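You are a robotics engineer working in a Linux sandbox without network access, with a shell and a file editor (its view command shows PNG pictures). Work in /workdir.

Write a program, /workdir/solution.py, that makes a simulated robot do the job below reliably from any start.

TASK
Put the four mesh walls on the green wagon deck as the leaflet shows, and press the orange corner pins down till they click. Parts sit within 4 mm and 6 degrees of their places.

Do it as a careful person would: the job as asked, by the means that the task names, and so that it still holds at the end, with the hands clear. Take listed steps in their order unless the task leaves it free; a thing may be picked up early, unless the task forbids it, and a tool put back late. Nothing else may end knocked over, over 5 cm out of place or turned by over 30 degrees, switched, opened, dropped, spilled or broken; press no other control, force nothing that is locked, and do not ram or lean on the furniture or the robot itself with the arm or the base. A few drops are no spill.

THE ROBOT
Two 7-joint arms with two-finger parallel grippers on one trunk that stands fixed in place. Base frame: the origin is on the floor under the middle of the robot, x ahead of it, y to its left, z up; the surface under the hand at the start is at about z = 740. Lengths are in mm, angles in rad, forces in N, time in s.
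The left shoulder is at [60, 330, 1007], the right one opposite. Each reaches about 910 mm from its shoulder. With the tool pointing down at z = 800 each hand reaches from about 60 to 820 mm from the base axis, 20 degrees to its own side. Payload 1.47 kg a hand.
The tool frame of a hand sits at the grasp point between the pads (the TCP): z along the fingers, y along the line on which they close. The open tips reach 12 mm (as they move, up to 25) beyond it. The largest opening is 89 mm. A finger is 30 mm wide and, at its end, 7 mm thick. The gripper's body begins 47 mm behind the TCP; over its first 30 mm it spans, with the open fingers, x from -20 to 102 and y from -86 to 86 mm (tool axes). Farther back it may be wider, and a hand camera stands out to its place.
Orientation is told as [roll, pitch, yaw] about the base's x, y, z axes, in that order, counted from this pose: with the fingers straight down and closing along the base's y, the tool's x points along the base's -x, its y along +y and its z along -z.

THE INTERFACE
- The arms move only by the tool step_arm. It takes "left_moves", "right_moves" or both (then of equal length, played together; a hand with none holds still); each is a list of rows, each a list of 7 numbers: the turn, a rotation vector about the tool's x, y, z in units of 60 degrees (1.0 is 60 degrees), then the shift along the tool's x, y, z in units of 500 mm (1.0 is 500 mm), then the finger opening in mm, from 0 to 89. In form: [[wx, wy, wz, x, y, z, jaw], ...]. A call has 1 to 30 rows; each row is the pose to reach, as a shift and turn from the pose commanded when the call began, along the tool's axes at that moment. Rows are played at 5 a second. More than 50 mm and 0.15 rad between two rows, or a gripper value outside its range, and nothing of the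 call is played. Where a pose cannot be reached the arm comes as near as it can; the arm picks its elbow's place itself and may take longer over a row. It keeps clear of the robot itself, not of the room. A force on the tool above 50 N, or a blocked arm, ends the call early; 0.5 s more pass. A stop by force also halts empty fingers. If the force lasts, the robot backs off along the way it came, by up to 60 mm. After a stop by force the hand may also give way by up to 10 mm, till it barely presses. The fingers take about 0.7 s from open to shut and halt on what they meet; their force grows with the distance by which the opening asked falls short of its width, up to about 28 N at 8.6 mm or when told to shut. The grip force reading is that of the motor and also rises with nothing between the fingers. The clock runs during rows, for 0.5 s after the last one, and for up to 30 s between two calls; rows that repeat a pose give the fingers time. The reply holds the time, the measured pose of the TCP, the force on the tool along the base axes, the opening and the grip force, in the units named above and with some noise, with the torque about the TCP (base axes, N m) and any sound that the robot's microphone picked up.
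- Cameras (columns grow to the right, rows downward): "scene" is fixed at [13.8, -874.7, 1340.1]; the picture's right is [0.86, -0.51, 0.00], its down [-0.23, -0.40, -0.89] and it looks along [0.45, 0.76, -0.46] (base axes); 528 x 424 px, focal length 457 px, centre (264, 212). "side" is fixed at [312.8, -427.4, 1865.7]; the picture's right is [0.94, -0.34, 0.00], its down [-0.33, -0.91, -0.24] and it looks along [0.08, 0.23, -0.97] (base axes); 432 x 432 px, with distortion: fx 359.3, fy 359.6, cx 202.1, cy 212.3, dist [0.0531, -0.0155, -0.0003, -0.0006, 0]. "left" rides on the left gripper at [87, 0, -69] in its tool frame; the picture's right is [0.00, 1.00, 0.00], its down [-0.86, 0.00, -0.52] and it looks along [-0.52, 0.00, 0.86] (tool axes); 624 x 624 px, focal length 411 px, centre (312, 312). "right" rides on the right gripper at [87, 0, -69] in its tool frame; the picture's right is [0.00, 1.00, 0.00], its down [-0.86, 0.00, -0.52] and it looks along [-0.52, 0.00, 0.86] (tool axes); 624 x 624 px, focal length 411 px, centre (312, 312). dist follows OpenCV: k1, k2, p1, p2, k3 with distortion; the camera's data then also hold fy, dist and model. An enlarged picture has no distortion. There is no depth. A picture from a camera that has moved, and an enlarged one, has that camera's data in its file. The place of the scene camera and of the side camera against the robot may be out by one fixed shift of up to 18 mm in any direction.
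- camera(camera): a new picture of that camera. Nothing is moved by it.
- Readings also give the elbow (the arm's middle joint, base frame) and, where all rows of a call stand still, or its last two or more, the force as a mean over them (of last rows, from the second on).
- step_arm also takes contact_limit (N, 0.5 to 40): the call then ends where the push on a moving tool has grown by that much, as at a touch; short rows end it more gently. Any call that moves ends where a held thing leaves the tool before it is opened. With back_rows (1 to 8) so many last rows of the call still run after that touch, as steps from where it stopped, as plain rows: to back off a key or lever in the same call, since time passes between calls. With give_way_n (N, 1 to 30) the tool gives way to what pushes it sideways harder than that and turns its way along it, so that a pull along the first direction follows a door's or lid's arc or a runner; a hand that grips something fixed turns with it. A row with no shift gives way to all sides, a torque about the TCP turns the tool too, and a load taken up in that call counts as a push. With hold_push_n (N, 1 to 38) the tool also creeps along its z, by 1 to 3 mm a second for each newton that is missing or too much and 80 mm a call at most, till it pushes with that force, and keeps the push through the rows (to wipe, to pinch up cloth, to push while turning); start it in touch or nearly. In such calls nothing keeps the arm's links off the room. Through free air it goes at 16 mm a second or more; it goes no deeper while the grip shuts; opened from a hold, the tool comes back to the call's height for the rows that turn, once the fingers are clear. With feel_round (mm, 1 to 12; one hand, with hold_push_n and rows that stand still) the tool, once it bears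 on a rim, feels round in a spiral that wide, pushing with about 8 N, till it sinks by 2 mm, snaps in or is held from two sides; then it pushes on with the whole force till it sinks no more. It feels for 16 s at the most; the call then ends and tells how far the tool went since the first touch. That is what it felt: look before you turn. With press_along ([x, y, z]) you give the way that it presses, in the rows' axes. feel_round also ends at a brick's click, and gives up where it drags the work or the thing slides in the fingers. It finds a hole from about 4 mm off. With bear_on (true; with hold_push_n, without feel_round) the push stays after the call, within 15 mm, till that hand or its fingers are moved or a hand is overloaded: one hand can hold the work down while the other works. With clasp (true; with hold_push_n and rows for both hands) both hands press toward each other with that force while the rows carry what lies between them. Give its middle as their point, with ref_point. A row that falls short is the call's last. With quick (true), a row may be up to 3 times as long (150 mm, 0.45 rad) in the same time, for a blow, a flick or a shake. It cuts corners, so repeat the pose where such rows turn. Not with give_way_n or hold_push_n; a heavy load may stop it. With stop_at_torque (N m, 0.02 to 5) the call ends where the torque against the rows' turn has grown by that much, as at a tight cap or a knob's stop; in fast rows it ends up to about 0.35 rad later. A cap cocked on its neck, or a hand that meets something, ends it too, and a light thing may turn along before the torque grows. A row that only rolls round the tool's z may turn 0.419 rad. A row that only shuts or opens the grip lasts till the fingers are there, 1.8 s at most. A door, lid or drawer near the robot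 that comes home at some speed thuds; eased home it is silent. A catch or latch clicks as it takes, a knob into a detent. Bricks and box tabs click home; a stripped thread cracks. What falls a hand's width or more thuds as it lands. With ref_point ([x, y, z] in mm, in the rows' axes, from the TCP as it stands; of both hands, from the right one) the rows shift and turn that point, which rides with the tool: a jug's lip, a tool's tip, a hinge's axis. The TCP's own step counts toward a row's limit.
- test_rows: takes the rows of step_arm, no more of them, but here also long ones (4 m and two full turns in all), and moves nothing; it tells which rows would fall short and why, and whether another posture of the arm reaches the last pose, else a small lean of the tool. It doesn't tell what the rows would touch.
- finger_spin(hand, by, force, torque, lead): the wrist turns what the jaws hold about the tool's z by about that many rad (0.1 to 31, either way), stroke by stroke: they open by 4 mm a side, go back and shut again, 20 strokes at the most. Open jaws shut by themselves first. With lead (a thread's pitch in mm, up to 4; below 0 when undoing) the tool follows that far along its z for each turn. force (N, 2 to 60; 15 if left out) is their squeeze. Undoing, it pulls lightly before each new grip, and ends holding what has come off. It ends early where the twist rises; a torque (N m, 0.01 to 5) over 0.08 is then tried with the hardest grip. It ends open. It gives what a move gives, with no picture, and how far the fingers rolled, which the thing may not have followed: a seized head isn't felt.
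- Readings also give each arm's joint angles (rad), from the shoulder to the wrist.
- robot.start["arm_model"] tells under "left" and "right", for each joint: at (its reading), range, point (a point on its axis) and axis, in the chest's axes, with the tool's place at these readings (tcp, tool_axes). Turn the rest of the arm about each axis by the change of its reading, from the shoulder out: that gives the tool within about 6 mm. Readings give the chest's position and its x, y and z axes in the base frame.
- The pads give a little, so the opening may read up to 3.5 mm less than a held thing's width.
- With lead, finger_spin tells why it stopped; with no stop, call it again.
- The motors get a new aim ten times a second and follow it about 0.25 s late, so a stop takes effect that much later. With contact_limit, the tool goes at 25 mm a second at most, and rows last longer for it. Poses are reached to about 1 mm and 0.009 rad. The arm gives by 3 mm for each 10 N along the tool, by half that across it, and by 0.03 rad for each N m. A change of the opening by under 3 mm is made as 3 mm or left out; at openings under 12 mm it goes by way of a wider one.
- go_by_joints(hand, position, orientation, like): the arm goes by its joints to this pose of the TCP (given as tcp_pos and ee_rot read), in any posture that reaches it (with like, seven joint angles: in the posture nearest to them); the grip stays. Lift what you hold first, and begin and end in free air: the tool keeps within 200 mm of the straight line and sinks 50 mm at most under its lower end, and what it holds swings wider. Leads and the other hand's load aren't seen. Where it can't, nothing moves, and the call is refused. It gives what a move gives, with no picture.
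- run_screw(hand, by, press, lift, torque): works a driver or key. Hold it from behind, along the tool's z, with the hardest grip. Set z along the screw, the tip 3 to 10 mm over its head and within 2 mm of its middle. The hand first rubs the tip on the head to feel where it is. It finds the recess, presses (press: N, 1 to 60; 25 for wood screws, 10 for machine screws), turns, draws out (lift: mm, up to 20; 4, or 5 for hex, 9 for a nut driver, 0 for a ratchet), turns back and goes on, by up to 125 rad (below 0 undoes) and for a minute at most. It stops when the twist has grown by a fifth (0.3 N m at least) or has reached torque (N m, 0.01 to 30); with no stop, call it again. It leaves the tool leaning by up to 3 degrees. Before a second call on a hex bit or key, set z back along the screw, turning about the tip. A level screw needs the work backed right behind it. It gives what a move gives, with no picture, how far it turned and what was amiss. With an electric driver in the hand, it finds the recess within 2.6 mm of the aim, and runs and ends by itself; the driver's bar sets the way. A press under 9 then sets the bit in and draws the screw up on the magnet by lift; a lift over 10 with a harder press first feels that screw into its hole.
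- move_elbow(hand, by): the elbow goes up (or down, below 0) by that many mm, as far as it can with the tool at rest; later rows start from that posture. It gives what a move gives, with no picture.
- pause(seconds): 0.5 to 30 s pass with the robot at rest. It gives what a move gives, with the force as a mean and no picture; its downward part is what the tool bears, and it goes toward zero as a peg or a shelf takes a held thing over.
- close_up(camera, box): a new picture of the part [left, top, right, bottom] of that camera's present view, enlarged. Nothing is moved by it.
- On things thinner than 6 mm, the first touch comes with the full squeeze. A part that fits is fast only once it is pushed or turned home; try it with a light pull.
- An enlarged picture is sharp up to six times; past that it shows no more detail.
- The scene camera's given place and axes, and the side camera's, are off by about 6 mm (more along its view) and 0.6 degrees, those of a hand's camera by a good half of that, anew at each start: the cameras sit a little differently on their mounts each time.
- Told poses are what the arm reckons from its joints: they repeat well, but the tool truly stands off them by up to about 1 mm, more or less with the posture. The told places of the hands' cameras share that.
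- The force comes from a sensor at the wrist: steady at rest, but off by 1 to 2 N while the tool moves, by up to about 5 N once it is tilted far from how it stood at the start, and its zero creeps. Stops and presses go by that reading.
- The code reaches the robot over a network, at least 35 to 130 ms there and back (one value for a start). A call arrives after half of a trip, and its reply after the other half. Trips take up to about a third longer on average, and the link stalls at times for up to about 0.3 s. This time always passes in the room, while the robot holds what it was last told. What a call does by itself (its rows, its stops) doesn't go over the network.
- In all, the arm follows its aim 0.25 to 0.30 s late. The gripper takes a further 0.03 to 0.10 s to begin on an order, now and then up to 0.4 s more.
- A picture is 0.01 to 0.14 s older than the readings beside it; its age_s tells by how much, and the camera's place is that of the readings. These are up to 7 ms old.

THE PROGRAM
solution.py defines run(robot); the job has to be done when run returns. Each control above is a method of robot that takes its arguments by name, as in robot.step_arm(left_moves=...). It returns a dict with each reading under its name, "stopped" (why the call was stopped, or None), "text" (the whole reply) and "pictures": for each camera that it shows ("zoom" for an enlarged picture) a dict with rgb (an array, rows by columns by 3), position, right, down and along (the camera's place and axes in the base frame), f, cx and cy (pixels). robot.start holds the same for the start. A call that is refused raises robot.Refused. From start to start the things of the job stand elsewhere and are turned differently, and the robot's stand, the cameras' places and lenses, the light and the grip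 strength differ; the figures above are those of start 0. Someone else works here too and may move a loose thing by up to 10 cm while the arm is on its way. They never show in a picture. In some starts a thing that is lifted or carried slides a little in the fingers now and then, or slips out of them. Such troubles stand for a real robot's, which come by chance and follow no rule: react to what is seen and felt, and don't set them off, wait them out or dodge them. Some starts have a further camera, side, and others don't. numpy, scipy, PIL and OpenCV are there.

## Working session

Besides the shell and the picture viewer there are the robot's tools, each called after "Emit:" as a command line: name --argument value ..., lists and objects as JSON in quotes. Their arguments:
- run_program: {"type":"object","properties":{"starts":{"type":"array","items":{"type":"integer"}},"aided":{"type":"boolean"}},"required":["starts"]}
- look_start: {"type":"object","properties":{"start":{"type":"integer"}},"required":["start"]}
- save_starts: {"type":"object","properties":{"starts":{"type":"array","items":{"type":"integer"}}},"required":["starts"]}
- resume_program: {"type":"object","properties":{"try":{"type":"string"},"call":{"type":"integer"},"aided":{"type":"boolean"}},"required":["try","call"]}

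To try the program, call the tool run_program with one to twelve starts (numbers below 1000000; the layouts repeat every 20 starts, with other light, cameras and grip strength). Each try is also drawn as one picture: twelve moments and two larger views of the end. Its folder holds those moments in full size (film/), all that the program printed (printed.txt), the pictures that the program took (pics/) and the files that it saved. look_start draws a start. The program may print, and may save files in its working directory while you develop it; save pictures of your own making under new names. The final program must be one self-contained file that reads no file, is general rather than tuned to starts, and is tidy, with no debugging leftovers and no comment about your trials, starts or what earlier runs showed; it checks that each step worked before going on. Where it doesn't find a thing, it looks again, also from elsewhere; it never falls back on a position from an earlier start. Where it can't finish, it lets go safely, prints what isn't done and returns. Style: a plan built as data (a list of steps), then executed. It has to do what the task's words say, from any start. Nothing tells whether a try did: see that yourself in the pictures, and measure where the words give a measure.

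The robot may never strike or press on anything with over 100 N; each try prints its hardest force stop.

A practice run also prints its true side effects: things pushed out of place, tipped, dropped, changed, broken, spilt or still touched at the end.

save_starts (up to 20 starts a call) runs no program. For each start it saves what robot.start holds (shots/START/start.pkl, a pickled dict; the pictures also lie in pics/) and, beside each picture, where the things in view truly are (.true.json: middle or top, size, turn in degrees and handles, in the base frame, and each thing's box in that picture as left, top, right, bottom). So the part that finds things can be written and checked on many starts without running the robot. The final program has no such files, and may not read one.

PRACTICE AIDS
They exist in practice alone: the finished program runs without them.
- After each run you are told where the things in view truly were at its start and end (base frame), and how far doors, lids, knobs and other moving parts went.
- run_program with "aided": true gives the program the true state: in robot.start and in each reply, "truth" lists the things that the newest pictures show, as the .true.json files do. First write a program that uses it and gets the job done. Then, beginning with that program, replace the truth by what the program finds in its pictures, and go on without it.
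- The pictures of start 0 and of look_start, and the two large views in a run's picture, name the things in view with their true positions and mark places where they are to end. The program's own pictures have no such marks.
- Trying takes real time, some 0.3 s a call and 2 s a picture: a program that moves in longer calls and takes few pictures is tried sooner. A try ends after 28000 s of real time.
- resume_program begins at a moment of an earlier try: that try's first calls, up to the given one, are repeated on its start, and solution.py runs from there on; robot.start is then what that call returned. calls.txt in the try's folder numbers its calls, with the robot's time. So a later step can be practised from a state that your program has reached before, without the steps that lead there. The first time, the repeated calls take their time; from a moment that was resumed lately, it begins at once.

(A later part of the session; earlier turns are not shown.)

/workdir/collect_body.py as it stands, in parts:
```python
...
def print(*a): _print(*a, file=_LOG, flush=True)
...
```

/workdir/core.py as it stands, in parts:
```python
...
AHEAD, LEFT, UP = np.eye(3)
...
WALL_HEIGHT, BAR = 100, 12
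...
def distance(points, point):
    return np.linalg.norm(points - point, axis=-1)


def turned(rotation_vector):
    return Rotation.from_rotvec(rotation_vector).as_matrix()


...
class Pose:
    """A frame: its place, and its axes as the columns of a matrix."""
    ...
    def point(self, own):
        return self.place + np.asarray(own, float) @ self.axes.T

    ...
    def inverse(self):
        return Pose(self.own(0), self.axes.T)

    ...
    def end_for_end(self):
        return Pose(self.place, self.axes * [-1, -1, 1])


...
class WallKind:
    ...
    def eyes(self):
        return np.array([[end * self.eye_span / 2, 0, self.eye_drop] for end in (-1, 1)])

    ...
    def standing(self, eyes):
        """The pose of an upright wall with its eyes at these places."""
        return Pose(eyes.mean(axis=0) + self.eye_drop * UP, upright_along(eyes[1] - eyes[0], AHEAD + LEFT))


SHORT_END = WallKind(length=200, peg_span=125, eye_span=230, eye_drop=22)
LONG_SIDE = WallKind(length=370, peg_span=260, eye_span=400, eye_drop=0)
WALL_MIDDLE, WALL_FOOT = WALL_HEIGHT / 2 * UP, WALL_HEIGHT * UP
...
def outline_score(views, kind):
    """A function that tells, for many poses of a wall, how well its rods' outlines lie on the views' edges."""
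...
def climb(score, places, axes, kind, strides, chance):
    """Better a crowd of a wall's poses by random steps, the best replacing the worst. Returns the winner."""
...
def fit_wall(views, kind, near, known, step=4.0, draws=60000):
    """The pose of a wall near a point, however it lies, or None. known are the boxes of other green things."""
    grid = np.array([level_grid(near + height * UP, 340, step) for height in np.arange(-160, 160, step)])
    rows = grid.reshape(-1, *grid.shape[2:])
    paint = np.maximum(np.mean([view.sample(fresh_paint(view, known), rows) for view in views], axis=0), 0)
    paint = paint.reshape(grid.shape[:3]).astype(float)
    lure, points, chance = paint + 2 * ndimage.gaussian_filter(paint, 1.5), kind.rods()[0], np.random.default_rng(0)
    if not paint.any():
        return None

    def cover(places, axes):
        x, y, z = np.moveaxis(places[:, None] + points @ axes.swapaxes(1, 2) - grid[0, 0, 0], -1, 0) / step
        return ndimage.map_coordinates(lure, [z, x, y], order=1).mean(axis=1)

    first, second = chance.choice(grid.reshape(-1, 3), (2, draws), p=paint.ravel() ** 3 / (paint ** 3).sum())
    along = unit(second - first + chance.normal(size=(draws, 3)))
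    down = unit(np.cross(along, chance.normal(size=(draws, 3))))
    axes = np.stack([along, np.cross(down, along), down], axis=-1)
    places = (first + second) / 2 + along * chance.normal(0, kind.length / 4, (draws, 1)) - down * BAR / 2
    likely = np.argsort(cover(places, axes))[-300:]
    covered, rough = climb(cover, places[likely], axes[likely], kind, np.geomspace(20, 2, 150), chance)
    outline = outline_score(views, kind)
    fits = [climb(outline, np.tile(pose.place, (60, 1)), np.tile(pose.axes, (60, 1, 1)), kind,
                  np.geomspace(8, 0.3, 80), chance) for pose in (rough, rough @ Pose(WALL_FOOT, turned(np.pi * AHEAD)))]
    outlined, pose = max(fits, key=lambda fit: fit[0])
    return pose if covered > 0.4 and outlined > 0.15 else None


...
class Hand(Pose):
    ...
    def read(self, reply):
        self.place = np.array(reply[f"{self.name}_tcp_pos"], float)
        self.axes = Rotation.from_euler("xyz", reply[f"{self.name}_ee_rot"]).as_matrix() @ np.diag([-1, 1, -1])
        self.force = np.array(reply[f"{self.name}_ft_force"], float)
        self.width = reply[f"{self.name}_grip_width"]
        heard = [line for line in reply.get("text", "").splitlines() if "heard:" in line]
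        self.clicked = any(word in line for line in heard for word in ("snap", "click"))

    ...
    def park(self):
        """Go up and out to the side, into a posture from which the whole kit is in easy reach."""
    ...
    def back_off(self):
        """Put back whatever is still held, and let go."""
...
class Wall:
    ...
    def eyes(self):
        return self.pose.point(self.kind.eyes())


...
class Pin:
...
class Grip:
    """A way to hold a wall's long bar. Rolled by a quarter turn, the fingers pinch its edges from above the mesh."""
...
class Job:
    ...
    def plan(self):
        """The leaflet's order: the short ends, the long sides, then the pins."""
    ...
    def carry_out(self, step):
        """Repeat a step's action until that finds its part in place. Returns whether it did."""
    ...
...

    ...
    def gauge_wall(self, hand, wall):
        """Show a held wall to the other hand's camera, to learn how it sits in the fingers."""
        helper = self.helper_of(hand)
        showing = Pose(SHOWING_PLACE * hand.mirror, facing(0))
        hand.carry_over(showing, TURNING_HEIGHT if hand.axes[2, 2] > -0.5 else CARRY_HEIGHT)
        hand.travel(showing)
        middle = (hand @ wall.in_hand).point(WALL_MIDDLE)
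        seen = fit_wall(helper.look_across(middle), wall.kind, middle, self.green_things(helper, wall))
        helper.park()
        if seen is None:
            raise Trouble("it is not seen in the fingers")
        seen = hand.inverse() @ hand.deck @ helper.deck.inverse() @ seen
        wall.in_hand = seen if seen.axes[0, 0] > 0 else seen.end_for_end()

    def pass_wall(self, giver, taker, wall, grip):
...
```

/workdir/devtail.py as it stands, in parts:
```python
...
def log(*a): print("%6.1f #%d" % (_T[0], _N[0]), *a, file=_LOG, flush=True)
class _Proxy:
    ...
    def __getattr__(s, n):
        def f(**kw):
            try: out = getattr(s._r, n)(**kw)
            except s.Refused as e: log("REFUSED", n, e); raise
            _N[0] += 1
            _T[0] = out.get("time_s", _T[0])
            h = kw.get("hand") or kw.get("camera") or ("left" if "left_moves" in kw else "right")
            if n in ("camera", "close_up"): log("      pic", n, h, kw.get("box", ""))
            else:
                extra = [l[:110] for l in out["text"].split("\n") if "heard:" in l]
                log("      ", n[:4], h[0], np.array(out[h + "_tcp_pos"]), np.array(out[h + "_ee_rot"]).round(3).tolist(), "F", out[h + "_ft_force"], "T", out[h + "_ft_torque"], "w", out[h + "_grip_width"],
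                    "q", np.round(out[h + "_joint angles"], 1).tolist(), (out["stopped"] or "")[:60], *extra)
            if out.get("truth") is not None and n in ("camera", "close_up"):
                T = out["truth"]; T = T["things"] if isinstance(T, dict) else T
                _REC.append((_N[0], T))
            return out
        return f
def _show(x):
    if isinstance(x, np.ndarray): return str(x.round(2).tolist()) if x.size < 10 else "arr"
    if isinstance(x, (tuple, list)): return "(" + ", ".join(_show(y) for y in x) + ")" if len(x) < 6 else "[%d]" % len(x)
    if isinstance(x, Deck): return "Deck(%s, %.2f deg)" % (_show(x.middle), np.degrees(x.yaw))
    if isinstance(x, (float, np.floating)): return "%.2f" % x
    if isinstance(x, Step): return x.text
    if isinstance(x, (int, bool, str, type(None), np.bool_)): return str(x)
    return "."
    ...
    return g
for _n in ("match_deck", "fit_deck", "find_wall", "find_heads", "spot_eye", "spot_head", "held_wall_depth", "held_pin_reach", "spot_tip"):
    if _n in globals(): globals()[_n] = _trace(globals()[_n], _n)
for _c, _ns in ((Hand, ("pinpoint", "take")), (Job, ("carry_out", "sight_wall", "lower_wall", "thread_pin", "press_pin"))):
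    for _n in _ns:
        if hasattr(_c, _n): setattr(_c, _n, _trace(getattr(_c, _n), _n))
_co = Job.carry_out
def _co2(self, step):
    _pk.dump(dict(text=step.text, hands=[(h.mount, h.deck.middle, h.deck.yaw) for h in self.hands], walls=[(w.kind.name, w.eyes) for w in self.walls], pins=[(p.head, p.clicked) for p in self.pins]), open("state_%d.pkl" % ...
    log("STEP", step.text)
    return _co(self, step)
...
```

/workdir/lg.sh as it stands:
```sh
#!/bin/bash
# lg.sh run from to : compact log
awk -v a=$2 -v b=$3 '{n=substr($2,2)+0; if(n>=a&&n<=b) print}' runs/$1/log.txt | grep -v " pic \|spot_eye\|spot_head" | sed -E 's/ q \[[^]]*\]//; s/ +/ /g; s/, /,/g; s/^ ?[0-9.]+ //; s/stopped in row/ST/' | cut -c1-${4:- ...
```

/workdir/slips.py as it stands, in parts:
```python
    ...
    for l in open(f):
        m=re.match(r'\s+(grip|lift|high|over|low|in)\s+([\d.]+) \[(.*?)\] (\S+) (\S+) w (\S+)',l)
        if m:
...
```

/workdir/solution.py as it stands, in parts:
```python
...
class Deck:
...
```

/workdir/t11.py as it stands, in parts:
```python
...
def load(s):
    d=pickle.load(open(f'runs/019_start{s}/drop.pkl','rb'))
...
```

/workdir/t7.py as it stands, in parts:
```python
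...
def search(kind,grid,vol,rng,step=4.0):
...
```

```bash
            tool = Pose(PASSING_PLACE * hand.mirror, axes) @ Pose(-WALL_MIDDLE, np.eye(3)) @ wall.in_hand.inverse()
            holder.carry_over(tool, TURNING_HEIGHT)
            holder.travel(tool)

        helper, sideways = self.helper_of(hand), facing(hand.inward, QUARTER)
        self.gauge_wall(hand, wall)
        face_on = sideways @ turned(np.sign(wall.in_hand.axes[2, 1]) * QUARTER * AHEAD)
        bring(hand, face_on)
        end_post = np.array([wall.kind.length / 2 - GRIP_DEPTH, 0, WALL_HEIGHT / 2 + wall.kind.eye_drop / 2])
        self.pass_wall(hand, helper, wall, Pose(end_post, face_on.T @ facing(0)))
        bring(helper, sideways)
        self.pass_wall(helper, hand, wall, Grip().on_wall())

    # Standing a wall on the deck

    def seat_of(self, hand, wall, corners):
        """A wall's pose between two corners, turned the way that suits the hand."""
        ends = hand.deck.point(corners)
        return Pose(ends.mean(axis=0) + WALL_HEIGHT * UP, upright_along(ends[1] - ends[0], [1, -hand.side, 0]))

    def check_deck(self, hand, wall, seat):
        """Measure the deck afresh from over a wall's seat, with the hand turned as it will be there."""
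        heading = np.arctan2(seat.axes[1, 0], seat.axes[0, 0])
        hand.put_camera(seat.point([wall.kind.eye_span / 2 - 40, 0, GRIP_DEPTH - 340]), heading, 0.0)
        deck, _, agreed = fit_deck([hand.look()], hand.deck, hand.mount, 10, [0] * 6 + [1.5, 1.5, 0, 0.005])
        if agreed >= 2:
            hand.deck = deck

    def stand_wall(self, hand, wall, corners):
        seat = self.seat_of(hand, wall, corners)
        self.locate_wall(hand, wall, seat)
        seated_eyes = seat.point(wall.kind.eyes())
        if is_straight(wall.pose.axes) and min(distance(wall.eyes()[::way], seated_eyes).max() for way in (1, -1)) < 3.5:
            return True
        self.check_deck(hand, wall, seat)
        seat = self.seat_of(hand, wall, corners)
        square = self.pick_up(hand, wall)
        for sure in (square, False, False):
            if not sure:
                self.gauge_wall(hand, wall)
            hand.carry_over(seat @ wall.in_hand.inverse())
            wall.taken_to = seat
            if self.lower_wall(hand, wall, seat):
                hand.let_go()
                return False
        raise Trouble("its pegs do not find their holes")

    def lower_wall(self, hand, wall, seat):
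        """Lower a held wall's pegs into their holes, feeling about for them. Returns whether they went in."""
        def foot():
            lever = wall.in_hand.point(WALL_FOOT)
            if is_straight(wall.in_hand.axes):
                depth = held_wall_depth(hand.look_closely(hand.point([62, 0, 0]), 20), hand)
                lever[2] = lever[2] if depth is None else WALL_HEIGHT + depth
            return lever

        sill = Pose(seat.point(WALL_FOOT), seat.axes @ wall.in_hand.axes.T)
        hand.settle(sill.moved((WALL_HEIGHT + 10) * UP), foot())
        hand.shift(-(WALL_HEIGHT - PEG_LENGTH) * UP, stride=8, contact_limit=5)
        for along, across in ((0, 0), (0, 0), (2.5, 0), (-2.5, 0), (0, 2.5), (0, -2.5)):
            lever = foot()
            hand.settle(sill.moved(seat.axes @ [along, across, -PEG_LENGTH - 10]), lever)
            hand.shift(-(PEG_LENGTH + 20) * UP, stride=5, contact_limit=8)
            if hand.point(lever)[2] - sill.place[2] < 0.7 * PEG_LENGTH:
                return True
            hand.shift(14 * UP, stride=10)
        return False

    # Pins

    def locate_pin(self, hand, pin):
        """Find a pin where it was taken, where it was last seen, or else round about these places."""
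        def guesses():
            places = [head for head in (pin.taken_to, pin.head) if head is not None]
            yield from places
            views = sum((hand.look_round(head, AHEAD, PIN_LENGTH) for head in places), [])
            yield from find_heads(views, hand.deck, [other.head for other in self.pins if other is not pin])

        for guess in guesses():
            head = hand.pinpoint(guess, hand.deck.axes[:, 0], spot_head)
            if head is not None:
                pin.head, pin.taken_to = head, None
                return
        raise Trouble("it is not seen anywhere")

    def lock_corner(self, hand, pin, corner):
        place = hand.deck.point(corner + WALL_HEIGHT * UP)
        eye = Pose(place, upright_along(hand.deck.axes[:, 1], place - hand.deck.place))
        self.locate_pin(hand, pin)
        top = pin.head + HEAD_SEEN_BELOW_TOP * UP
        if distance(top[:2], place[:2]) < 8 and top[2] > place[2]:
            if pin.clicked and top[2] < place[2] + HEAD_HEIGHT + 12:
                return True
            pin.clicked = self.press_pin(hand, top[2], eye)
            pin.taken_to = np.append(place[:2], hand.place[2] - SHUT_TIPS - HEAD_SEEN_BELOW_TOP)
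            hand.move(eye.at_height(hand.place[2] + 100))
            return False
        if top[2] < hand.deck.place[2] + PIN_LENGTH / 2:
            raise Trouble("it has fallen over")
        hand.take(Pose(top - GRIP_DEPTH * UP, eye.axes), HEAD_WIDTH)
        hand.carry_over(eye)
        pin.taken_to = place + 80 * UP
        self.thread_pin(hand, eye)
        hand.let_go()
        return False

    def thread_pin(self, hand, eye):
        """Lower a held pin through a corner's two eyes, aiming its tip at the upper one by sight."""
        def look():
            view = hand.look_closely(hand.point([0, 0, 50]), 52)
            reach = held_pin_reach(view, hand)
            return view, np.array([0, 0, PIN_LENGTH - GRIP_DEPTH if reach is None else reach])

        lever = look()[1]
        for along, across in ((0, 0), (0, 0), (2, 0), (-2, 0), (0, 2), (0, -2), (4, 0), (-4, 0)):
            hand.settle(eye.moved(20 * UP), lever)
            view, lever = look()
            tip = spot_tip(view, hand.point(lever))
            if tip is not None:
                lever = hand.own(tip)
            pixel = spot_eye(view, eye.place, 5)
            target = eye if pixel is None else Pose(view.on_level(pixel, eye.place[2]), eye.axes)
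            hand.settle(target.moved(eye.axes @ [along, across, -12]), lever)
            dragged = hand.shift(-70 * UP, stride=5, contact_limit=3)
            depth = eye.place[2] - hand.point(look()[1])[2]
            if depth > 35 and (dragged or tip is not None):
                return
            hand.shift((depth + 20) * UP, stride=10)
        raise Trouble("its tip does not find the eyes")

    def press_pin(self, hand, top_z, eye):
        """Press a threaded pin home with the shut fingertips. Returns whether it is latched there."""
        home_z = eye.place[2] + HEAD_HEIGHT + SHUT_TIPS
        start = eye.at_height(top_z + SHUT_TIPS + 12)
        hand.jaw = 0
        hand.travel(start.at_height(max(start.place[2] + 20, hand.place[2])))
        hand.travel(start)
        hand.settle(start)
        unloaded = hand.force
        hand.shift(-25 * UP, stride=5, contact_limit=3)
        for _ in range(26):
            push = hand.force - unloaded
            if hand.clicked or push[2] > PRESS_FORCE or hand.place[2] < home_z - 5:
                break
            tip_in_deck = hand.place[2] < home_z + 13
            sideways = 0.4 * push[:2] if tip_in_deck else beyond((eye.place - hand.place)[:2], 0.4)
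            hand.shift(np.append(sideways, -6), beyond(hand.turn_to(eye.axes), 0.004))
        clicked = hand.clicked
        if clicked:
            hand.shift(-2.5 * UP)
        return clicked or (push[2] > PRESS_FORCE and hand.place[2] < home_z + 1)


def run(robot):
    job = Job(robot)
    try:
        job.clear_hands()
        job.find_kit()
    except Trouble as trouble:
        print(f"Nothing is assembled: {trouble}.")
        job.clear_hands()
        return
    undone = []
    for step in job.plan():
        blocked = any(earlier.stage < step.stage for earlier in undone)
        if blocked or not job.carry_out(step):
            undone.append(step)
        if not blocked:
            step.hand.park()
    print("Not done: " + ", ".join(step.text for step in undone) + "." if undone else "The wagon bed is assembled.")
E
python3 edit1.py && python3 - <<'E'
s=open('/workdir/core.py').read()
a='''        known = [hand.deck.point(box_points(*bar)) for bar in DECK_BARS]
        known += [other.pose.point(other.kind.bounds()) for other in self.walls if other is not wall]
        for _ in range(3):'''
assert a in s
s=s.replace(a,'        for _ in range(3):').replace('near = fit_wall(views, wall.kind, middle, known)','near = fit_wall(views, wall.kind, middle, self.green_things(hand, wall))')
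s=s.replace('''    # Finding a wall

''','''    # Finding a wall

    def green_things(self, hand, wall):
        """The corners of boxes round the deck's bars and round all walls but one."""
        return ([hand.deck.point(box_points(*bar)) for bar in DECK_BARS]
                + [other.pose.point(other.kind.bounds()) for other in self.walls if other is not wall])

''')
open('/workdir/core.py','w').write(s)
E
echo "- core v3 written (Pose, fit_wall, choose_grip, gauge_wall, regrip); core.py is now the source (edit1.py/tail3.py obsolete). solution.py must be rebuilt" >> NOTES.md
cat > t11.py <<'E'
import pickle, time, core
from core import *
np.set_printoptions(suppress=True, precision=2, linewidth=200)
class R: start=pickle.load(open('shots/0/start.pkl','rb'))
def describe(p):
    if p is None: return 'None'
    ax=p.axes;c=p.point([0,0,58.5])
    return '%s yaw %.1f tilt %.1f pitch %.1f'%(c.round(1),(np.degrees(np.arctan2(ax[1,0],ax[0,0]))+135)%180-135,np.degrees(np.arccos(-ax[2,2])),np.degrees(np.arcsin(ax[2,0])))
_c=core.climb; SC=[]
def c2(*a): r=_c(*a); SC.append(round(r[0],3)); return r
core.climb=c2
def load(s):
    d=pickle.load(open(f'runs/019_start{s}/drop.pkl','rb'))
    job=Job(R); hand=job.left if d['hand']=='left' else job.right
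    hand.deck=Pose(d['deck'][0],turned(d['deck'][1]*UP)); hand.mount=d['mount']
    for k,e in d['walls']:
        kind=SHORT_END if k=='short end' else LONG_SIDE; job.walls.append(Wall(kind,kind.standing(e)))
    job.pins=[Pin(h) for h in d['pins']]
    return d,job,hand,job.walls[d['index']],[View(p,d['mount']) for _,_,p in d['pics']]
if __name__=='__main__':
  for s in (60,61,62,65,66,68,69,72,74,76,77):
    d,job,hand,wall,views=load(s)
    print(s,d['text'],[(t['centre'],t['yaw'],t['tilt']) for t in d['truth'] if t['tilt']], 'normal:',job.choose_grip(hand,wall)[0])
    views=views[:6]+views[9:]
    t=time.time(); SC.clear(); mid=wall.pose.point(WALL_MIDDLE) if s!=77 else np.array([400,0,820.])
    p=fit_wall(views,wall.kind,mid,job.green_things(hand,wall)); print('   ',describe(p),SC,'%.1fs'%(time.time()-t))
    if p is None: continue
    wall.pose=p; t=time.time(); g,pose=job.choose_grip(hand,wall); tool=pose@g.on_wall(); print('   ',g,tool.place,'x',tool.axes[:,0],'z',tool.axes[:,2],'%.1fs'%(time.time()-t))
    SC.clear(); p=fit_wall(views,wall.kind,mid,job.green_things(hand,None)); print('    null:',describe(p),SC)
E
python3 t11.py
```

```text
60 the right short end [] normal: Grip(along=0, roll=0, bar_z=6.0)
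    [ 417.4 -384.1  812.2] yaw 0.1 tilt 0.4 pitch 0.4 [np.float64(1.341), np.float64(0.308), np.float64(0.29)] 3.5s
    Grip(along=0, roll=0, bar_z=6.0) [ 417.66 -383.91  856.68] x [ 1.    0.   -0.01] z [-0.01 -0.   -1.  ] 0.1s
    null: None [np.float64(0.02), np.float64(0.018), np.float64(0.019)]
61 the far long side [([562.0, -248.0, 808.0], -90.0, 19)] normal: Grip(along=0, roll=0, bar_z=6.0)
    [ 560.9 -248.5  807.5] yaw -89.6 tilt 19.0 pitch -0.2 [np.float64(0.893), np.float64(0.226), np.float64(0.262)] 3.3s
    Grip(along=0, roll=0, bar_z=6.0) [ 546.43 -248.77  849.6 ] x [-0.01  1.    0.  ] z [ 0.33  0.01 -0.95] 0.1s
    null: None [np.float64(0.052), np.float64(0.058), np.float64(0.054)]
62 the near long side [([523.0, 220.0, 814.0], -90.0, 32), ([565.0, -219.0, 811.0], -86.0, 6)] normal: Grip(along=0, roll=0, bar_z=6.0)
    [ 560.7 -140.8  829.4] yaw -86.4 tilt 173.3 pitch -1.3 [np.float64(1.097), np.float64(0.181), np.float64(0.167)] 3.3s
    Grip(along=30, roll=1.5707963267948966, bar_z=94.0) [ 539.04 -113.03  868.04] x [-0.06  1.    0.02] z [ 0.99  0.07 -0.11] 0.1s
    null: None [np.float64(0.207), np.float64(0.066), np.float64(0.062)]
65 the far long side [([557.0, 210.0, 809.0], -90.0, 14)] normal: Grip(along=0, roll=0, bar_z=6.0)
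    [557.8 211.2 810.5] yaw -90.3 tilt 14.0 pitch -0.0 [np.float64(0.649), np.float64(0.227), np.float64(0.188)] 3.3s
    Grip(along=0, roll=0, bar_z=6.0) [547.01 211.28 853.64] x [-0.01 -1.    0.  ] z [ 0.24 -0.   -0.97] 0.1s
    null: None [np.float64(0.05), np.float64(0.031), np.float64(0.028)]
66 the far long side [([521.0, 321.0, 814.0], -90.0, 34)] normal: Grip(along=0, roll=0, bar_z=6.0)
    [521.7 320.1 813.7] yaw -90.4 tilt 33.2 pitch 0.4 [np.float64(1.081), np.float64(0.243), np.float64(0.2)] 3.2s
    Grip(along=-20, roll=0, bar_z=6.0) [497.43 340.52 850.76] x [-0.01 -1.    0.01] z [ 0.55 -0.01 -0.84] 0.1s
    null: None [np.float64(0.064), np.float64(0.034), np.float64(0.032)]
68 the right short end [([419.0, -300.0, 817.0], 0.0, 16)] normal: Grip(along=0, roll=0, bar_z=6.0)
    [ 420.5 -299.8  814.9] yaw 0.0 tilt 16.4 pitch -0.9 [np.float64(1.275), np.float64(0.293), np.float64(0.257)] 3.4s
    Grip(along=0, roll=0, bar_z=6.0) [ 419.91 -312.4   857.57] x [1.   0.   0.01] z [ 0.01  0.28 -0.96] 0.1s
    null: None [np.float64(0.041), np.float64(0.02), np.float64(0.021)]
69 the left short end [] normal: Grip(along=0, roll=0, bar_z=6.0)
    [366.9 185.3 813.3] yaw -0.1 tilt 0.4 pitch 0.1 [np.float64(1.385), np.float64(0.343), np.float64(0.317)] 3.4s
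    Grip(along=0, roll=0, bar_z=6.0) [367.03 185.61 857.84] x [ 1. -0. -0.] z [-0.   -0.01 -1.  ] 0.1s
    null: None [np.float64(0.002), np.float64(0.075), np.float64(0.101)]
72 the near long side [([544.0, -174.0, 820.0], -89.0, 6)] normal: Grip(along=0, roll=0, bar_z=6.0)
    [ 542.5 -194.9  819.2] yaw -88.4 tilt 6.0 pitch -3.4 [np.float64(0.784), np.float64(0.183), np.float64(0.171)] 3.4s
    Grip(along=0, roll=0, bar_z=6.0) [ 538.72 -197.64  863.49] x [-0.03  1.    0.06] z [ 0.08  0.06 -0.99] 0.1s
    null: None [np.float64(0.068), np.float64(0.038), np.float64(0.042)]
74 the right short end [([470.0, -245.0, 772.0], -2.0, 103)] normal: Grip(along=0, roll=0, bar_z=6.0)
    [ 467.9 -244.5  772.6] yaw -1.4 tilt 103.5 pitch 0.6 [np.float64(1.696), np.float64(0.437), np.float64(0.346)] 3.4s
    Grip(along=0, roll=-1.5707963267948966, bar_z=94.0) [ 468.93 -215.63  804.25] x [ 1.   -0.03 -0.01] z [-0.    0.23 -0.97] 0.1s
    null: None [np.float64(0.058), np.float64(0.139), np.float64(0.154)]
76 the near long side [([623.0, 170.0, 814.0], -90.0, 32)] normal: Grip(along=0, roll=0, bar_z=6.0)
    [623.2 169.5 814.4] yaw -90.1 tilt 31.7 pitch -0.1 [np.float64(0.979), np.float64(0.202), np.float64(0.246)] 3.5s
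    Grip(along=-20, roll=0, bar_z=6.0) [599.83 189.45 852.31] x [-0. -1. -0.] z [ 0.53  0.   -0.85] 0.1s
    null: None [np.float64(0.053), np.float64(0.036), np.float64(0.036)]
77 the near long side [([425.0, -154.0, 814.0], 0.0, 4), ([386.0, -6.0, 868.0], -90.0, 18)] normal: Grip(along=0, roll=0, bar_z=6.0)
    [385.   -6.1 870.1] yaw -90.3 tilt 18.7 pitch -18.7 [np.float64(0.719), np.float64(0.188), np.float64(0.208)] 3.3s
    Grip(along=0, roll=0, bar_z=6.0) [385.23   8.14 912.25] x [ 0.    0.95 -0.32] z [-0.   -0.32 -0.95] 0.1s
    null: None [np.float64(0.022), np.float64(0.177), np.float64(0.173)]
```

```bash
cd /workdir && python3 - <<'E'
s=open('core.py').read()
a=s[s.index("    outline = outline_score(views, kind)\n"):s.index("    outlined, pose = max(fits")]
b='''    outline, slides = outline_score(views, kind), np.outer(np.arange(-120, 121, 3), AHEAD)
    fits = [climb(outline, pose.point(slides), np.tile(pose.axes, (len(slides), 1, 1)), kind,
                  np.geomspace(8, 0.3, 80), chance) for pose in (rough, rough @ Pose(WALL_FOOT, turned(np.pi * AHEAD)))]
'''
open('core.py','w').write(s.replace(a,b))
E
cat > t12.py <<'E'
from t11 import *
rng=np.random.default_rng(1)
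for s in (60,61,62,65,66,68,72,74,76,77):
    d,job,hand,wall,views=load(s)
    T=[t for t in d['truth'] if 'mesh' in t['name']]
    for k in range(4):
        vs=[views[i] for i in [[0,1,2,3,4,5,9,10,11],[0,1,2,6,7,8,9,10,11],[0,2,3,5,6,8,9,11],[0,1,2,3,4,5,6,7,8]][k]]
        SC.clear(); mid=(wall.pose.point(WALL_MIDDLE) if s!=77 else np.array([400,0,820.]))+rng.normal(0,20,3)*[1,1,0.2]
        p=fit_wall(vs,wall.kind,mid,job.green_things(hand,wall))
        if p is None: print(s,k,None,SC); continue
        c=p.point([0,0,58.5]); t=min(T,key=lambda t:distance(c,np.array(t['centre'])))
        print(s,k,(c-t['centre']).round(1),'tilt %.1f'%(np.degrees(np.arccos(-p.axes[2,2]))-t['tilt']),np.array(SC))
E
python3 t12.py
```

```text
60 0 [-1.6  0.9  1.4] tilt 0.6 [1.35 0.31 0.29]
60 1 [-1.2  0.9  1.6] tilt 0.2 [1.33 0.32 0.3 ]
60 2 [-1.2  1.1  1.6] tilt 0.1 [1.12 0.23 0.27]
60 3 [-1.2  1.   1.4] tilt 0.5 [1.38 0.31 0.33]
61 0 [-1.2 -0.7 -0.2] tilt -0.1 [0.9  0.23 0.26]
61 1 [-0.9 -1.   0.2] tilt 0.0 [0.9  0.23 0.26]
61 2 [-1.1 -0.3  0.1] tilt 0.2 [0.99 0.22 0.26]
61 3 [-1.1 -1.   0. ] tilt 0.2 [1.18 0.31 0.27]
62 0 [-1.   0.5 -0.3] tilt 0.3 [1.1  0.18 0.2 ]
62 1 [-1.2 -0.2  0.8] tilt -0.0 [1.05 0.2  0.16]
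62 2 [-1.5 -0.7 -0.3] tilt 0.2 [1.04 0.19 0.22]
62 3 [-1.  -0.7  0. ] tilt 0.4 [1.38 0.26 0.22]
65 0 [0.7 1.  1.5] tilt 0.0 [0.57 0.19 0.23]
65 1 [0.8 1.3 1.3] tilt -0.2 [0.56 0.22 0.19]
65 2 [1.  0.7 1.3] tilt 0.2 [0.79 0.21 0.24]
65 3 [0.9 1.3 0.8] tilt -0.2 [0.67 0.22 0.26]
66 0 [ 0.5 -0.8 -0.3] tilt -0.8 [0.91 0.2  0.24]
66 1 [ 0.6 -0.8 -0.8] tilt -0.7 [1.14 0.26 0.22]
66 2 [ 0.4 -0.9 -0. ] tilt -1.1 [1.1  0.23 0.27]
66 3 [ 0.7 -0.5 -0.5] tilt -0.6 [1.32 0.29 0.25]
68 0 [ 1.7  0.1 -2.1] tilt 0.7 [1.16 0.26 0.29]
68 1 [ 1.8  0.  -2.2] tilt 0.6 [1.29 0.29 0.26]
68 2 [1.4 0.6 0.4] tilt 2.2 [0.99 0.24 0.27]
68 3 [ 1.9  0.4 -1.9] tilt 0.8 [1.4  0.31 0.27]
72 0 [-1.8  1.3 -1.3] tilt 0.8 [0.81 0.21 0.17]
72 1 [-2.3  1.2  0.7] tilt 0.0 [0.84 0.22 0.17]
72 2 [-2.2  1.   0.9] tilt -0.2 [0.69 0.17 0.2 ]
72 3 [-2.5  1.4  1.1] tilt -0.1 [1.03 0.25 0.2 ]
74 0 [-2.1  0.5  0.7] tilt 0.6 [1.7  0.44 0.34]
74 1 [-1.9  0.5  0.8] tilt 0.8 [1.72 0.44 0.35]
74 2 [-1.9  0.8  1.3] tilt 0.9 [1.53 0.41 0.33]
74 3 [-2.1  0.5  0.6] tilt 0.6 [1.78 0.45 0.36]
76 0 [ 0.2 -0.5  0.4] tilt -0.3 [1.13 0.25 0.2 ]
76 1 [ 0.3 -0.4  1.4] tilt -0.7 [1.05 0.24 0.2 ]
76 2 [-0.2 -0.9  1.1] tilt -0.9 [1.02 0.2  0.25]
76 3 [ 0.3 -0.5  0.9] tilt -0.5 [1.32 0.29 0.24]
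77 0 [-1.1  0.9  2. ] tilt 0.1 [0.74 0.21 0.19]
77 1 [-0.9  0.1  1.8] tilt 0.4 [0.69 0.17 0.19]
77 2 [ -0.6  40.3 -12.1] tilt 0.8 [0.64 0.18 0.18]
77 3 [-1.   0.9  2.1] tilt 0.1 [0.91 0.21 0.23]
```

```bash
cd /workdir && python3 - <<'E'
s=open('devtail.py').read()
s=s.replace('''    if isinstance(x, Deck): return "Deck(%s, %.2f deg)" % (_show(x.middle), np.degrees(x.yaw))''',
'''    if isinstance(x, (Hand, View)): return "."
    if isinstance(x, Pose): return "P(%s %s)" % (x.place.round(1).tolist(), np.degrees(Rotation.from_matrix(x.axes).as_euler("xyz")).round(1).tolist())
    if isinstance(x, Grip): return "Grip(%d,%.2f,%d)" % (x.along, x.roll, x.bar_z)
    if isinstance(x, Wall): return "W" + _show(x.in_hand)''')
s=s.replace('"find_wall",','"find_standing_wall", "fit_wall",')
s=s.replace('("pinpoint", "take")','("pinpoint", "grasp")').replace('"lower_wall",','"lower_wall", "choose_grip", "gauge_wall", "pass_wall",')
s=s.replace('hands=[(h.mount, h.deck.middle, h.deck.yaw) for h in self.hands], walls=[(w.kind.name, w.eyes) for w in self.walls]',
 'hands=[(h.mount, h.deck.place, np.arctan2(h.deck.axes[1, 0], h.deck.axes[0, 0])) for h in self.hands], walls=[("short end" if w.kind is SHORT_END else "long side", w.eyes()) for w in self.walls]')
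s=s.replace('_co = Job.carry_out','''_climb = climb
def climb(*a):
    r = _climb(*a); log("   climb %.3f" % r[0]); return r
_co = Job.carry_out''')
s=s.replace('''            if out.get("truth") is not None and n in ("camera", "close_up"):
                T = out["truth"]; T = T["things"] if isinstance(T, dict) else T
''','''            if out.get("truth") is not None and n in ("camera", "close_up"):
                T = out["truth"]; T = T["things"] if isinstance(T, dict) else T
                if n == "camera": log("       truth", [(t["centre"], t["yaw"], t["tilt"]) for t in T if t["tilt"] or t["centre"][2] > 900])
''')
open('devtail.py','w').write(s)
E
cat > mkresume.py <<'E'
"""python3 mkresume.py run:call ... -> solution.py that can resume any of these (only the step that was running)"""
import sys,glob,pickle,re,numpy as np
tab=[]
for a in sys.argv[1:]:
    if ':' not in a: continue
    run,call=a.split(':'); call=int(call)
    f=max((f for f in glob.glob(f'runs/{run}/state_*.pkl') if int(re.findall(r'_(\d+)\.pkl',f)[0])<=call),key=lambda f:int(re.findall(r'_(\d+)\.pkl',f)[0]))
    st=pickle.load(open(f,'rb'))
    line=[l for l in open(f'runs/{run}/log.txt') if f' #{call} ' in l and ' F [' in l][0]
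    t=float(line.split()[0]); pos=[float(x) for x in re.search(r'\[(.*?)\]',line).group(1).split()]
    tab.append((t,pos,st['text'],[(m.tolist(),d.tolist(),float(y)) for m,d,y in st['hands']],[(k,e.tolist()) for k,e in st['walls']],[(h.tolist(),bool(c)) for h,c in st['pins']]))
src=open('core.py').read()+open('devtail.py').read()+'''
_TAB=%r
_ALL=%r
def _run(robot):
    job = Job(robot)
    t, pos, text, hands, walls, pins = min(_TAB, key=lambda e: min(distance(h.place, np.array(e[1])) for h in job.hands) + abs(e[0] - robot.start["time_s"]))
    for h, (m, d, y) in zip(job.hands, hands): h.mount, h.deck = np.array(m), Pose(np.array(d), turned(y * UP))
    for k, e in walls:
        kind = SHORT_END if k == "short end" else LONG_SIDE; job.walls.append(Wall(kind, kind.standing(np.array(e))))
    job.pins = [Pin(np.array(h), None, c) for h, c in pins]
    steps = job.plan(); i = [s.text for s in steps].index(text)
    for step in steps[i:] if _ALL else steps[i:i+1]:
        step.hand.back_off()
        ok = job.carry_out(step); step.hand.park(); print(step.text, ok, _T[0], _N[0])
        if not ok: break
''' % (tab,'all' in sys.argv)
open('solution.py','w').write(src); print([(e[0],e[2]) for e in tab])
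E
python3 mkresume.py 019_start61:194 019_start62:277 019_start65:148 019_start66:127 019_start68:93 019_start72:184 019_start74:95 019_start76:125 019_start77:163 019_start63:56 017_start59:129 016_start54:54
```

```text
[(300.1, 'the far long side'), (379.2, 'the near long side'), (215.5, 'the far long side'), (191.0, 'the far long side'), (147.8, 'the right short end'), (282.2, 'the near long side'), (150.0, 'the right short end'), (190.9, 'the near long side'), (248.5, 'the near long side'), (92.8, 'the left short end'), (196.7, 'the far long side'), (92.1, 'the left short end')]
```

Emit:
resume_program --try "019_start66" --call 127 --aided true

```text
start 66: the program ran to its end; ended at 287 s after 63 calls; force stops 0; side effects: none; picture: runs/020_start66/film.png
truly, at the start (base frame, mm): short mesh end middle [369.0, 385.0, 811.0], turned 0.0 degrees; long mesh side middle [551.0, 320.0, 811.0], turned -90.0 degrees; short mesh end middle [369.0, -185.0, 811.0], turned 0.0 degrees; long mesh side middle [551.0, -120.0, 811.0], turned -90.0 degrees; corner pin middle [308.0, 465.0, 819.0], turned -90.0 degrees; corner pin middle [398.0, 465.0, 819.0], turned -90.0 degrees; corner pin middle [308.0, -265.0, 819.0], turned -90.0 degrees; corner pin middle [398.0, -265.0, 819.0], turned -90.0 degrees; wagon deck middle [374.0, 100.0, 762.0], turned -90.0 degrees; wagon bed kit board middle [403.0, 100.0, 768.0], turned -90.0 degrees
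truly, at the end (base frame, mm): short mesh end middle [373.0, 300.0, 813.0], turned 0.0 degrees; long mesh side middle [489.0, 100.0, 813.0], turned -90.0 degrees; short mesh end middle [374.0, -100.0, 813.0], turned 0.0 degrees; long mesh side middle [551.0, -120.0, 811.0], turned -90.0 degrees; corner pin middle [308.0, 465.0, 819.0], turned -90.0 degrees; corner pin middle [398.0, 465.0, 819.0], turned -90.0 degrees; corner pin middle [308.0, -265.0, 819.0], turned -90.0 degrees; corner pin middle [398.0, -265.0, 819.0], turned -90.0 degrees
the far long side True 286.7 63
```

```bash
cd /workdir && ./lg.sh 020_start66 0 63 190 | grep -v "w 88" | grep -v "truth \[(\[521" | head -70; ls runs/020_start66/pics | tail -30 | tr '\n' ' '
```

```text
#1 step l [ 555.8 321.3 1001.8] [-0.003,-0.002,1.573] F [0.0,0.2,-0.4] T [-0.03,0.01,0.0] w 63.9 
#1 STEP the far long side
#5 pinpoint (.,[552.3,517.46,871.63],[1.0,-0.0,0.0],.) -> None
#5 sight_wall (.,.,.,P([552.3,317.5,871.6] [180.0,0.0,90.0])) -> None
#23 climb 1.191
#23 climb 0.273
#23 climb 0.228
#23 fit_wall ([9],.,[552.3,317.46,821.63],[9]) -> P([490.0,321.0,863.2] [-146.7,-1.0,-90.4])
#25 fit_deck ((.),P([374.3,99.5,771.6] [0.0,0.0,-0.1]),[0.41,2.4,6.93,0.0,-0.01,0.0],10,[10]) -> (P([374.2,99.1,771.6] [0.0,0.0,-0.0]),[0.41,2.4,6.93,0.0,-0.01,0.0],3)
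#25 choose_grip (.,.,WNone) -> (Grip(-20,0.00,6),P([490.0,321.0,863.2] [-146.7,-1.0,-90.4]))
#26 step l [426.8 343.9 960.3] [-0.579,0.014,1.559] F [-0.7,-0.5,0.2] T [0.08,-0.04,0.03] w 31.9 
#27 step l [464.9 341.4 902.3] [-0.585,0.019,1.567] F [-0.4,-0.2,0.6] T [0.05,0.03,0.04] w 31.9 
#28 step l [498.5 340.9 850.4] [-0.58,0.016,1.56] F [-0.4,-0.4,0.2] T [0.08,0.0,0.05] w 31.9 
#29 step l [497.4 341.6 851.2] [-0.58,0.016,1.56] F [-0.2,-0.2,0.2] T [0.03,0.02,0.02] w 31.9 
#30 step l [498. 340.2 851.5] [-0.58,0.016,1.56] F [-0.3,-0.3,0.5] T [0.07,0.04,0.04] w 31.9 
#31 step l [498. 340. 851.1] [-0.58,0.014,1.56] F [0.1,-1.7,0.4] T [0.12,0.02,0.09] w 11.2 
#31 grasp (.,P([497.8,340.8,851.1] [-146.7,-1.0,-90.4]),12,10,0) -> None
#32 step l [498.5 340.5 881.3] [-0.578,0.016,1.559] F [-0.3,-0.3,-3.7] T [0.13,0.1,0.03] w 11.2 
#33 step l [ 497.6 339.9 1040.1] [-0.576,0.016,1.558] F [-0.4,-0.3,-4.1] T [0.14,0.05,0.03] w 11.2 
#34 step l [ 421. 50. 1068.] [0.0,0.003,3.141] F [0.2,0.3,-4.5] T [-0.06,0.11,0.01] w 11.2 
#35 step l [ 420. 50.7 1071. ] [0.0,0.0,-3.138] F [0.0,0.1,-4.5] T [-0.02,0.09,0.01] w 11.2 
#37 truth [([438.0,51.0,1026.0],0.0,1)]
#39 truth [([438.0,50.0,1026.0],0.0,1)]
#41 truth [([439.0,51.0,1026.0],0.0,1)]
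#43 truth [([438.0,51.0,1026.0],0.0,1)]
#43 climb 2.079
#43 climb 0.476
#43 climb 0.372
#43 fit_wall ((.,.,.,.),.,[439.25,50.77,1035.0],[9]) -> P([438.8,50.4,1084.9] [179.5,-0.4,-179.9])
#44 gauge_wall (.,.,WP([18.9,1.8,-13.1] [0.5,-0.4,0.1])) -> None
#45 step l [ 491.2 117.9 1039.4] [0.009,0.004,1.579] F [-0.2,0.0,-4.3] T [0.06,-0.03,0.0] w 11.2 
#46 held_wall_depth (.,.) -> -13.50
#47 step l [490.4 117.4 968.5] [0.012,0.009,1.571] F [0.1,0.0,-4.4] T [0.07,0.02,0.02] w 11.2 
#48 step l [491.3 117.9 968. ] [0.012,0.009,1.571] F [-0.1,0.1,-4.2] T [0.06,-0.02,0.01] w 11.2 
#49 step l [491.1 117.7 885.2] [0.012,0.009,1.571] F [-0.2,0.2,-4.4] T [0.04,-0.02,0.0] w 11.2 
#50 held_wall_depth (.,.) -> -13.50
#51 step l [491.6 118.2 856.9] [0.013,0.014,1.572] F [-1.3,0.4,-3.2] T [-0.08,0.08,0.05] w 11.5 ST 8 (left hand): the force on the tool changed 
#51 lower_wall (.,.,WP([18.9,1.8,-13.1] [0.5,-0.4,0.1]),P([489.2,99.0,871.6] [-180.0,0.0,-90.0])) -> True
#52 step l [491.6 118.1 856.9] [0.008,0.005,1.572] F [0.1,0.3,-0.3] T [-0.06,0.02,0.0] w 30.7 
#53 step l [ 491.1 117.7 1001.6] [0.007,0.005,1.572] F [0.0,0.3,-0.4] T [-0.05,0.0,0.01] w 31.3 
#57 pinpoint (.,[489.34,298.99,871.63],[-1.0,0.0,0.0],.) -> [489.26,299.81,871.44]
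#61 pinpoint (.,[489.06,-101.01,871.63],[-1.0,0.0,0.0],.) -> [489.47,-100.65,871.77]
#61 sight_wall (.,.,.,P([489.2,99.0,871.6] [-180.0,0.0,-90.0])) -> P([489.4,99.6,871.6] [180.0,0.0,90.0])
#61 carry_out (.,the far long side) -> True
173_left.json 173_left.png 175_left.json 175_left.png 177_left.json 177_left.png 180_left.json 180_left.png 182_left.json 182_left.png 196_right.json 196_right.png 198_right.json 198_right.png 200_right.json 200_right.png 202_right.json 202_right.png 206_zoom.json 206_zoom.png 210_zoom.json 210_zoom.png 216_zoom.json 216_zoom.png 218_zoom.json 218_zoom.png 220_zoom.json 220_zoom.png 222_zoom.json 222_zoom.png 
```

View /workdir/runs/020_start66/film.png

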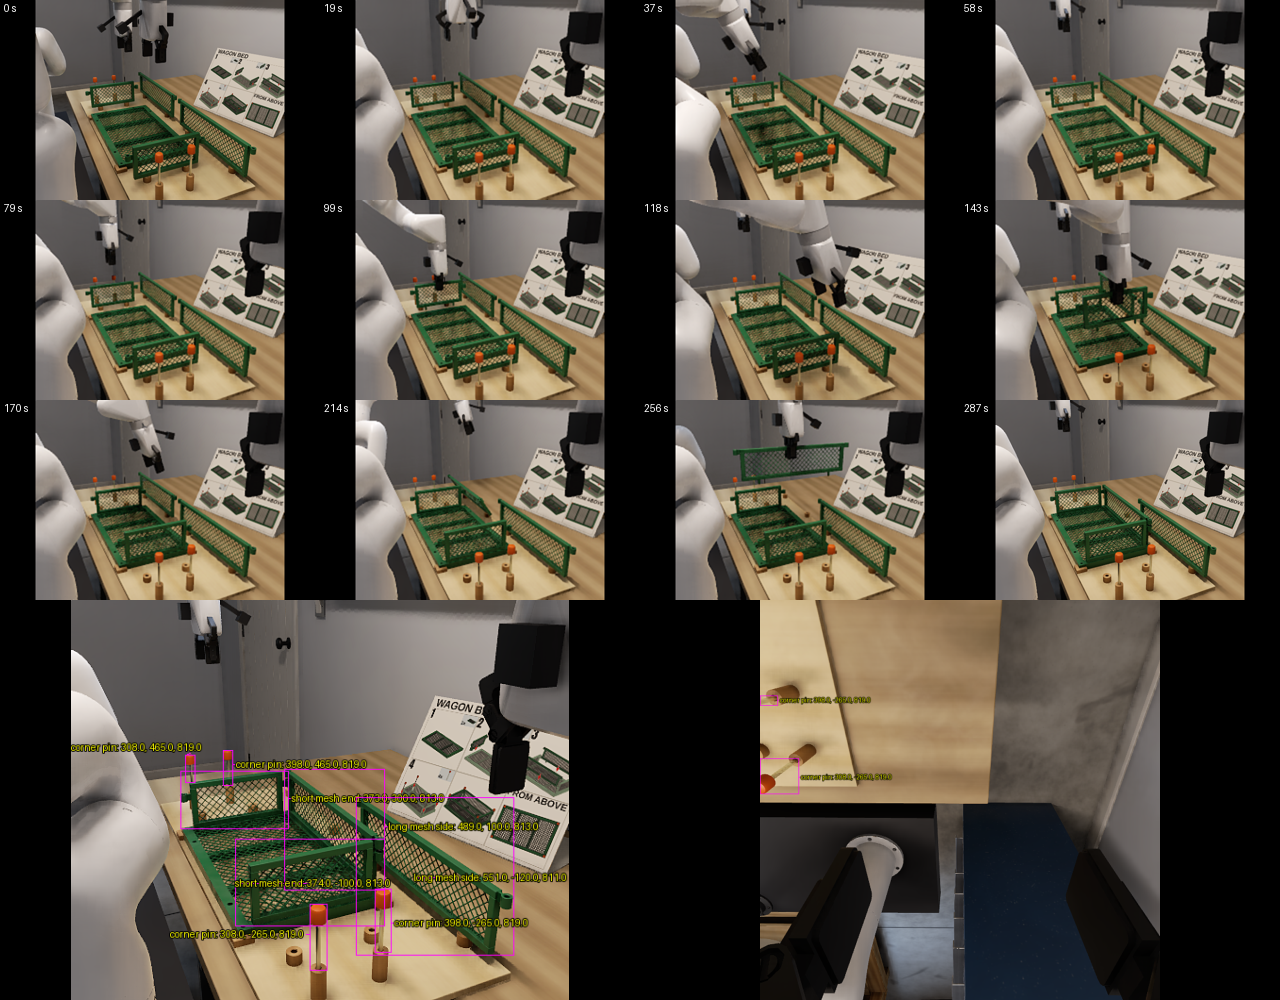

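```bash
cd /workdir && python3 - <<'E'
s=open('core.py').read()
a='''        seen = hand.inverse() @ hand.deck @ helper.deck.inverse() @ seen
        wall.in_hand = seen if seen.axes[0, 0] > 0 else seen.end_for_end()
'''
b='''        wall.in_hand = hand.inverse() @ (seen if seen.axes[:, 0] @ hand.axes[:, 0] > 0 else seen.end_for_end())
        off_centre = wall.in_hand.point(BAR / 2 * UP)[1]
        if abs(off_centre) < BAR / 2:
            wall.in_hand.place[1] -= off_centre
'''
assert a in s
open('core.py','w').write(s.replace(a,b))
E
cat > res.sh <<'E'
python3 mkresume.py 019_start61:194 019_start62:277 019_start65:148 019_start66:127 019_start68:93 019_start72:184 019_start74:95 019_start76:125 019_start77:163 019_start63:56 017_start59:129 016_start54:54 "$@" > /dev/null
E
sh res.sh
```

```text
(no output)
```

Emit:
resume_program --try "019_start63" --call 56 --aided true

```text
start 63: the program ran to its end; ended at 343 s after 174 calls; force stops 0; side effects: none; picture: runs/021_start63/film.png
truly, at the start (base frame, mm): short mesh end middle [369.0, 235.0, 811.0], turned 0.0 degrees; long mesh side middle [551.0, 170.0, 811.0], turned -90.0 degrees; short mesh end middle [369.0, -335.0, 811.0], turned 0.0 degrees; long mesh side middle [551.0, -270.0, 811.0], turned -90.0 degrees; corner pin middle [308.0, 315.0, 819.0], turned -90.0 degrees; corner pin middle [398.0, 315.0, 819.0], turned -90.0 degrees; corner pin middle [308.0, -415.0, 819.0], turned -90.0 degrees; corner pin middle [398.0, -415.0, 819.0], turned -90.0 degrees; wagon deck middle [374.0, -50.0, 762.0], turned -90.0 degrees; wagon bed kit board middle [403.0, -50.0, 768.0], turned -90.0 degrees
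truly, at the end (base frame, mm): short mesh end middle [374.0, 150.0, 813.0], turned 0.0 degrees; long mesh side middle [551.0, 170.0, 811.0], turned -90.0 degrees; short mesh end middle [369.0, -335.0, 811.0], turned 0.0 degrees; long mesh side middle [551.0, -270.0, 811.0], turned -90.0 degrees; corner pin middle [308.0, 315.0, 819.0], turned -90.0 degrees; corner pin middle [398.0, 315.0, 819.0], turned -90.0 degrees; corner pin middle [308.0, -415.0, 819.0], turned -90.0 degrees; corner pin middle [398.0, -415.0, 819.0], turned -90.0 degrees
solution.py:1206: UserWarning: Gimbal lock detected. Setting third angle to zero since it is not possible to uniquely determine all angles.
  if isinstance(x, (tuple, list)): return "(" + ", ".join(_show(y) for y in x) + ")" if len(x) < 6 else "[%d]" % len(x)
the left short end True 343.1 174
```

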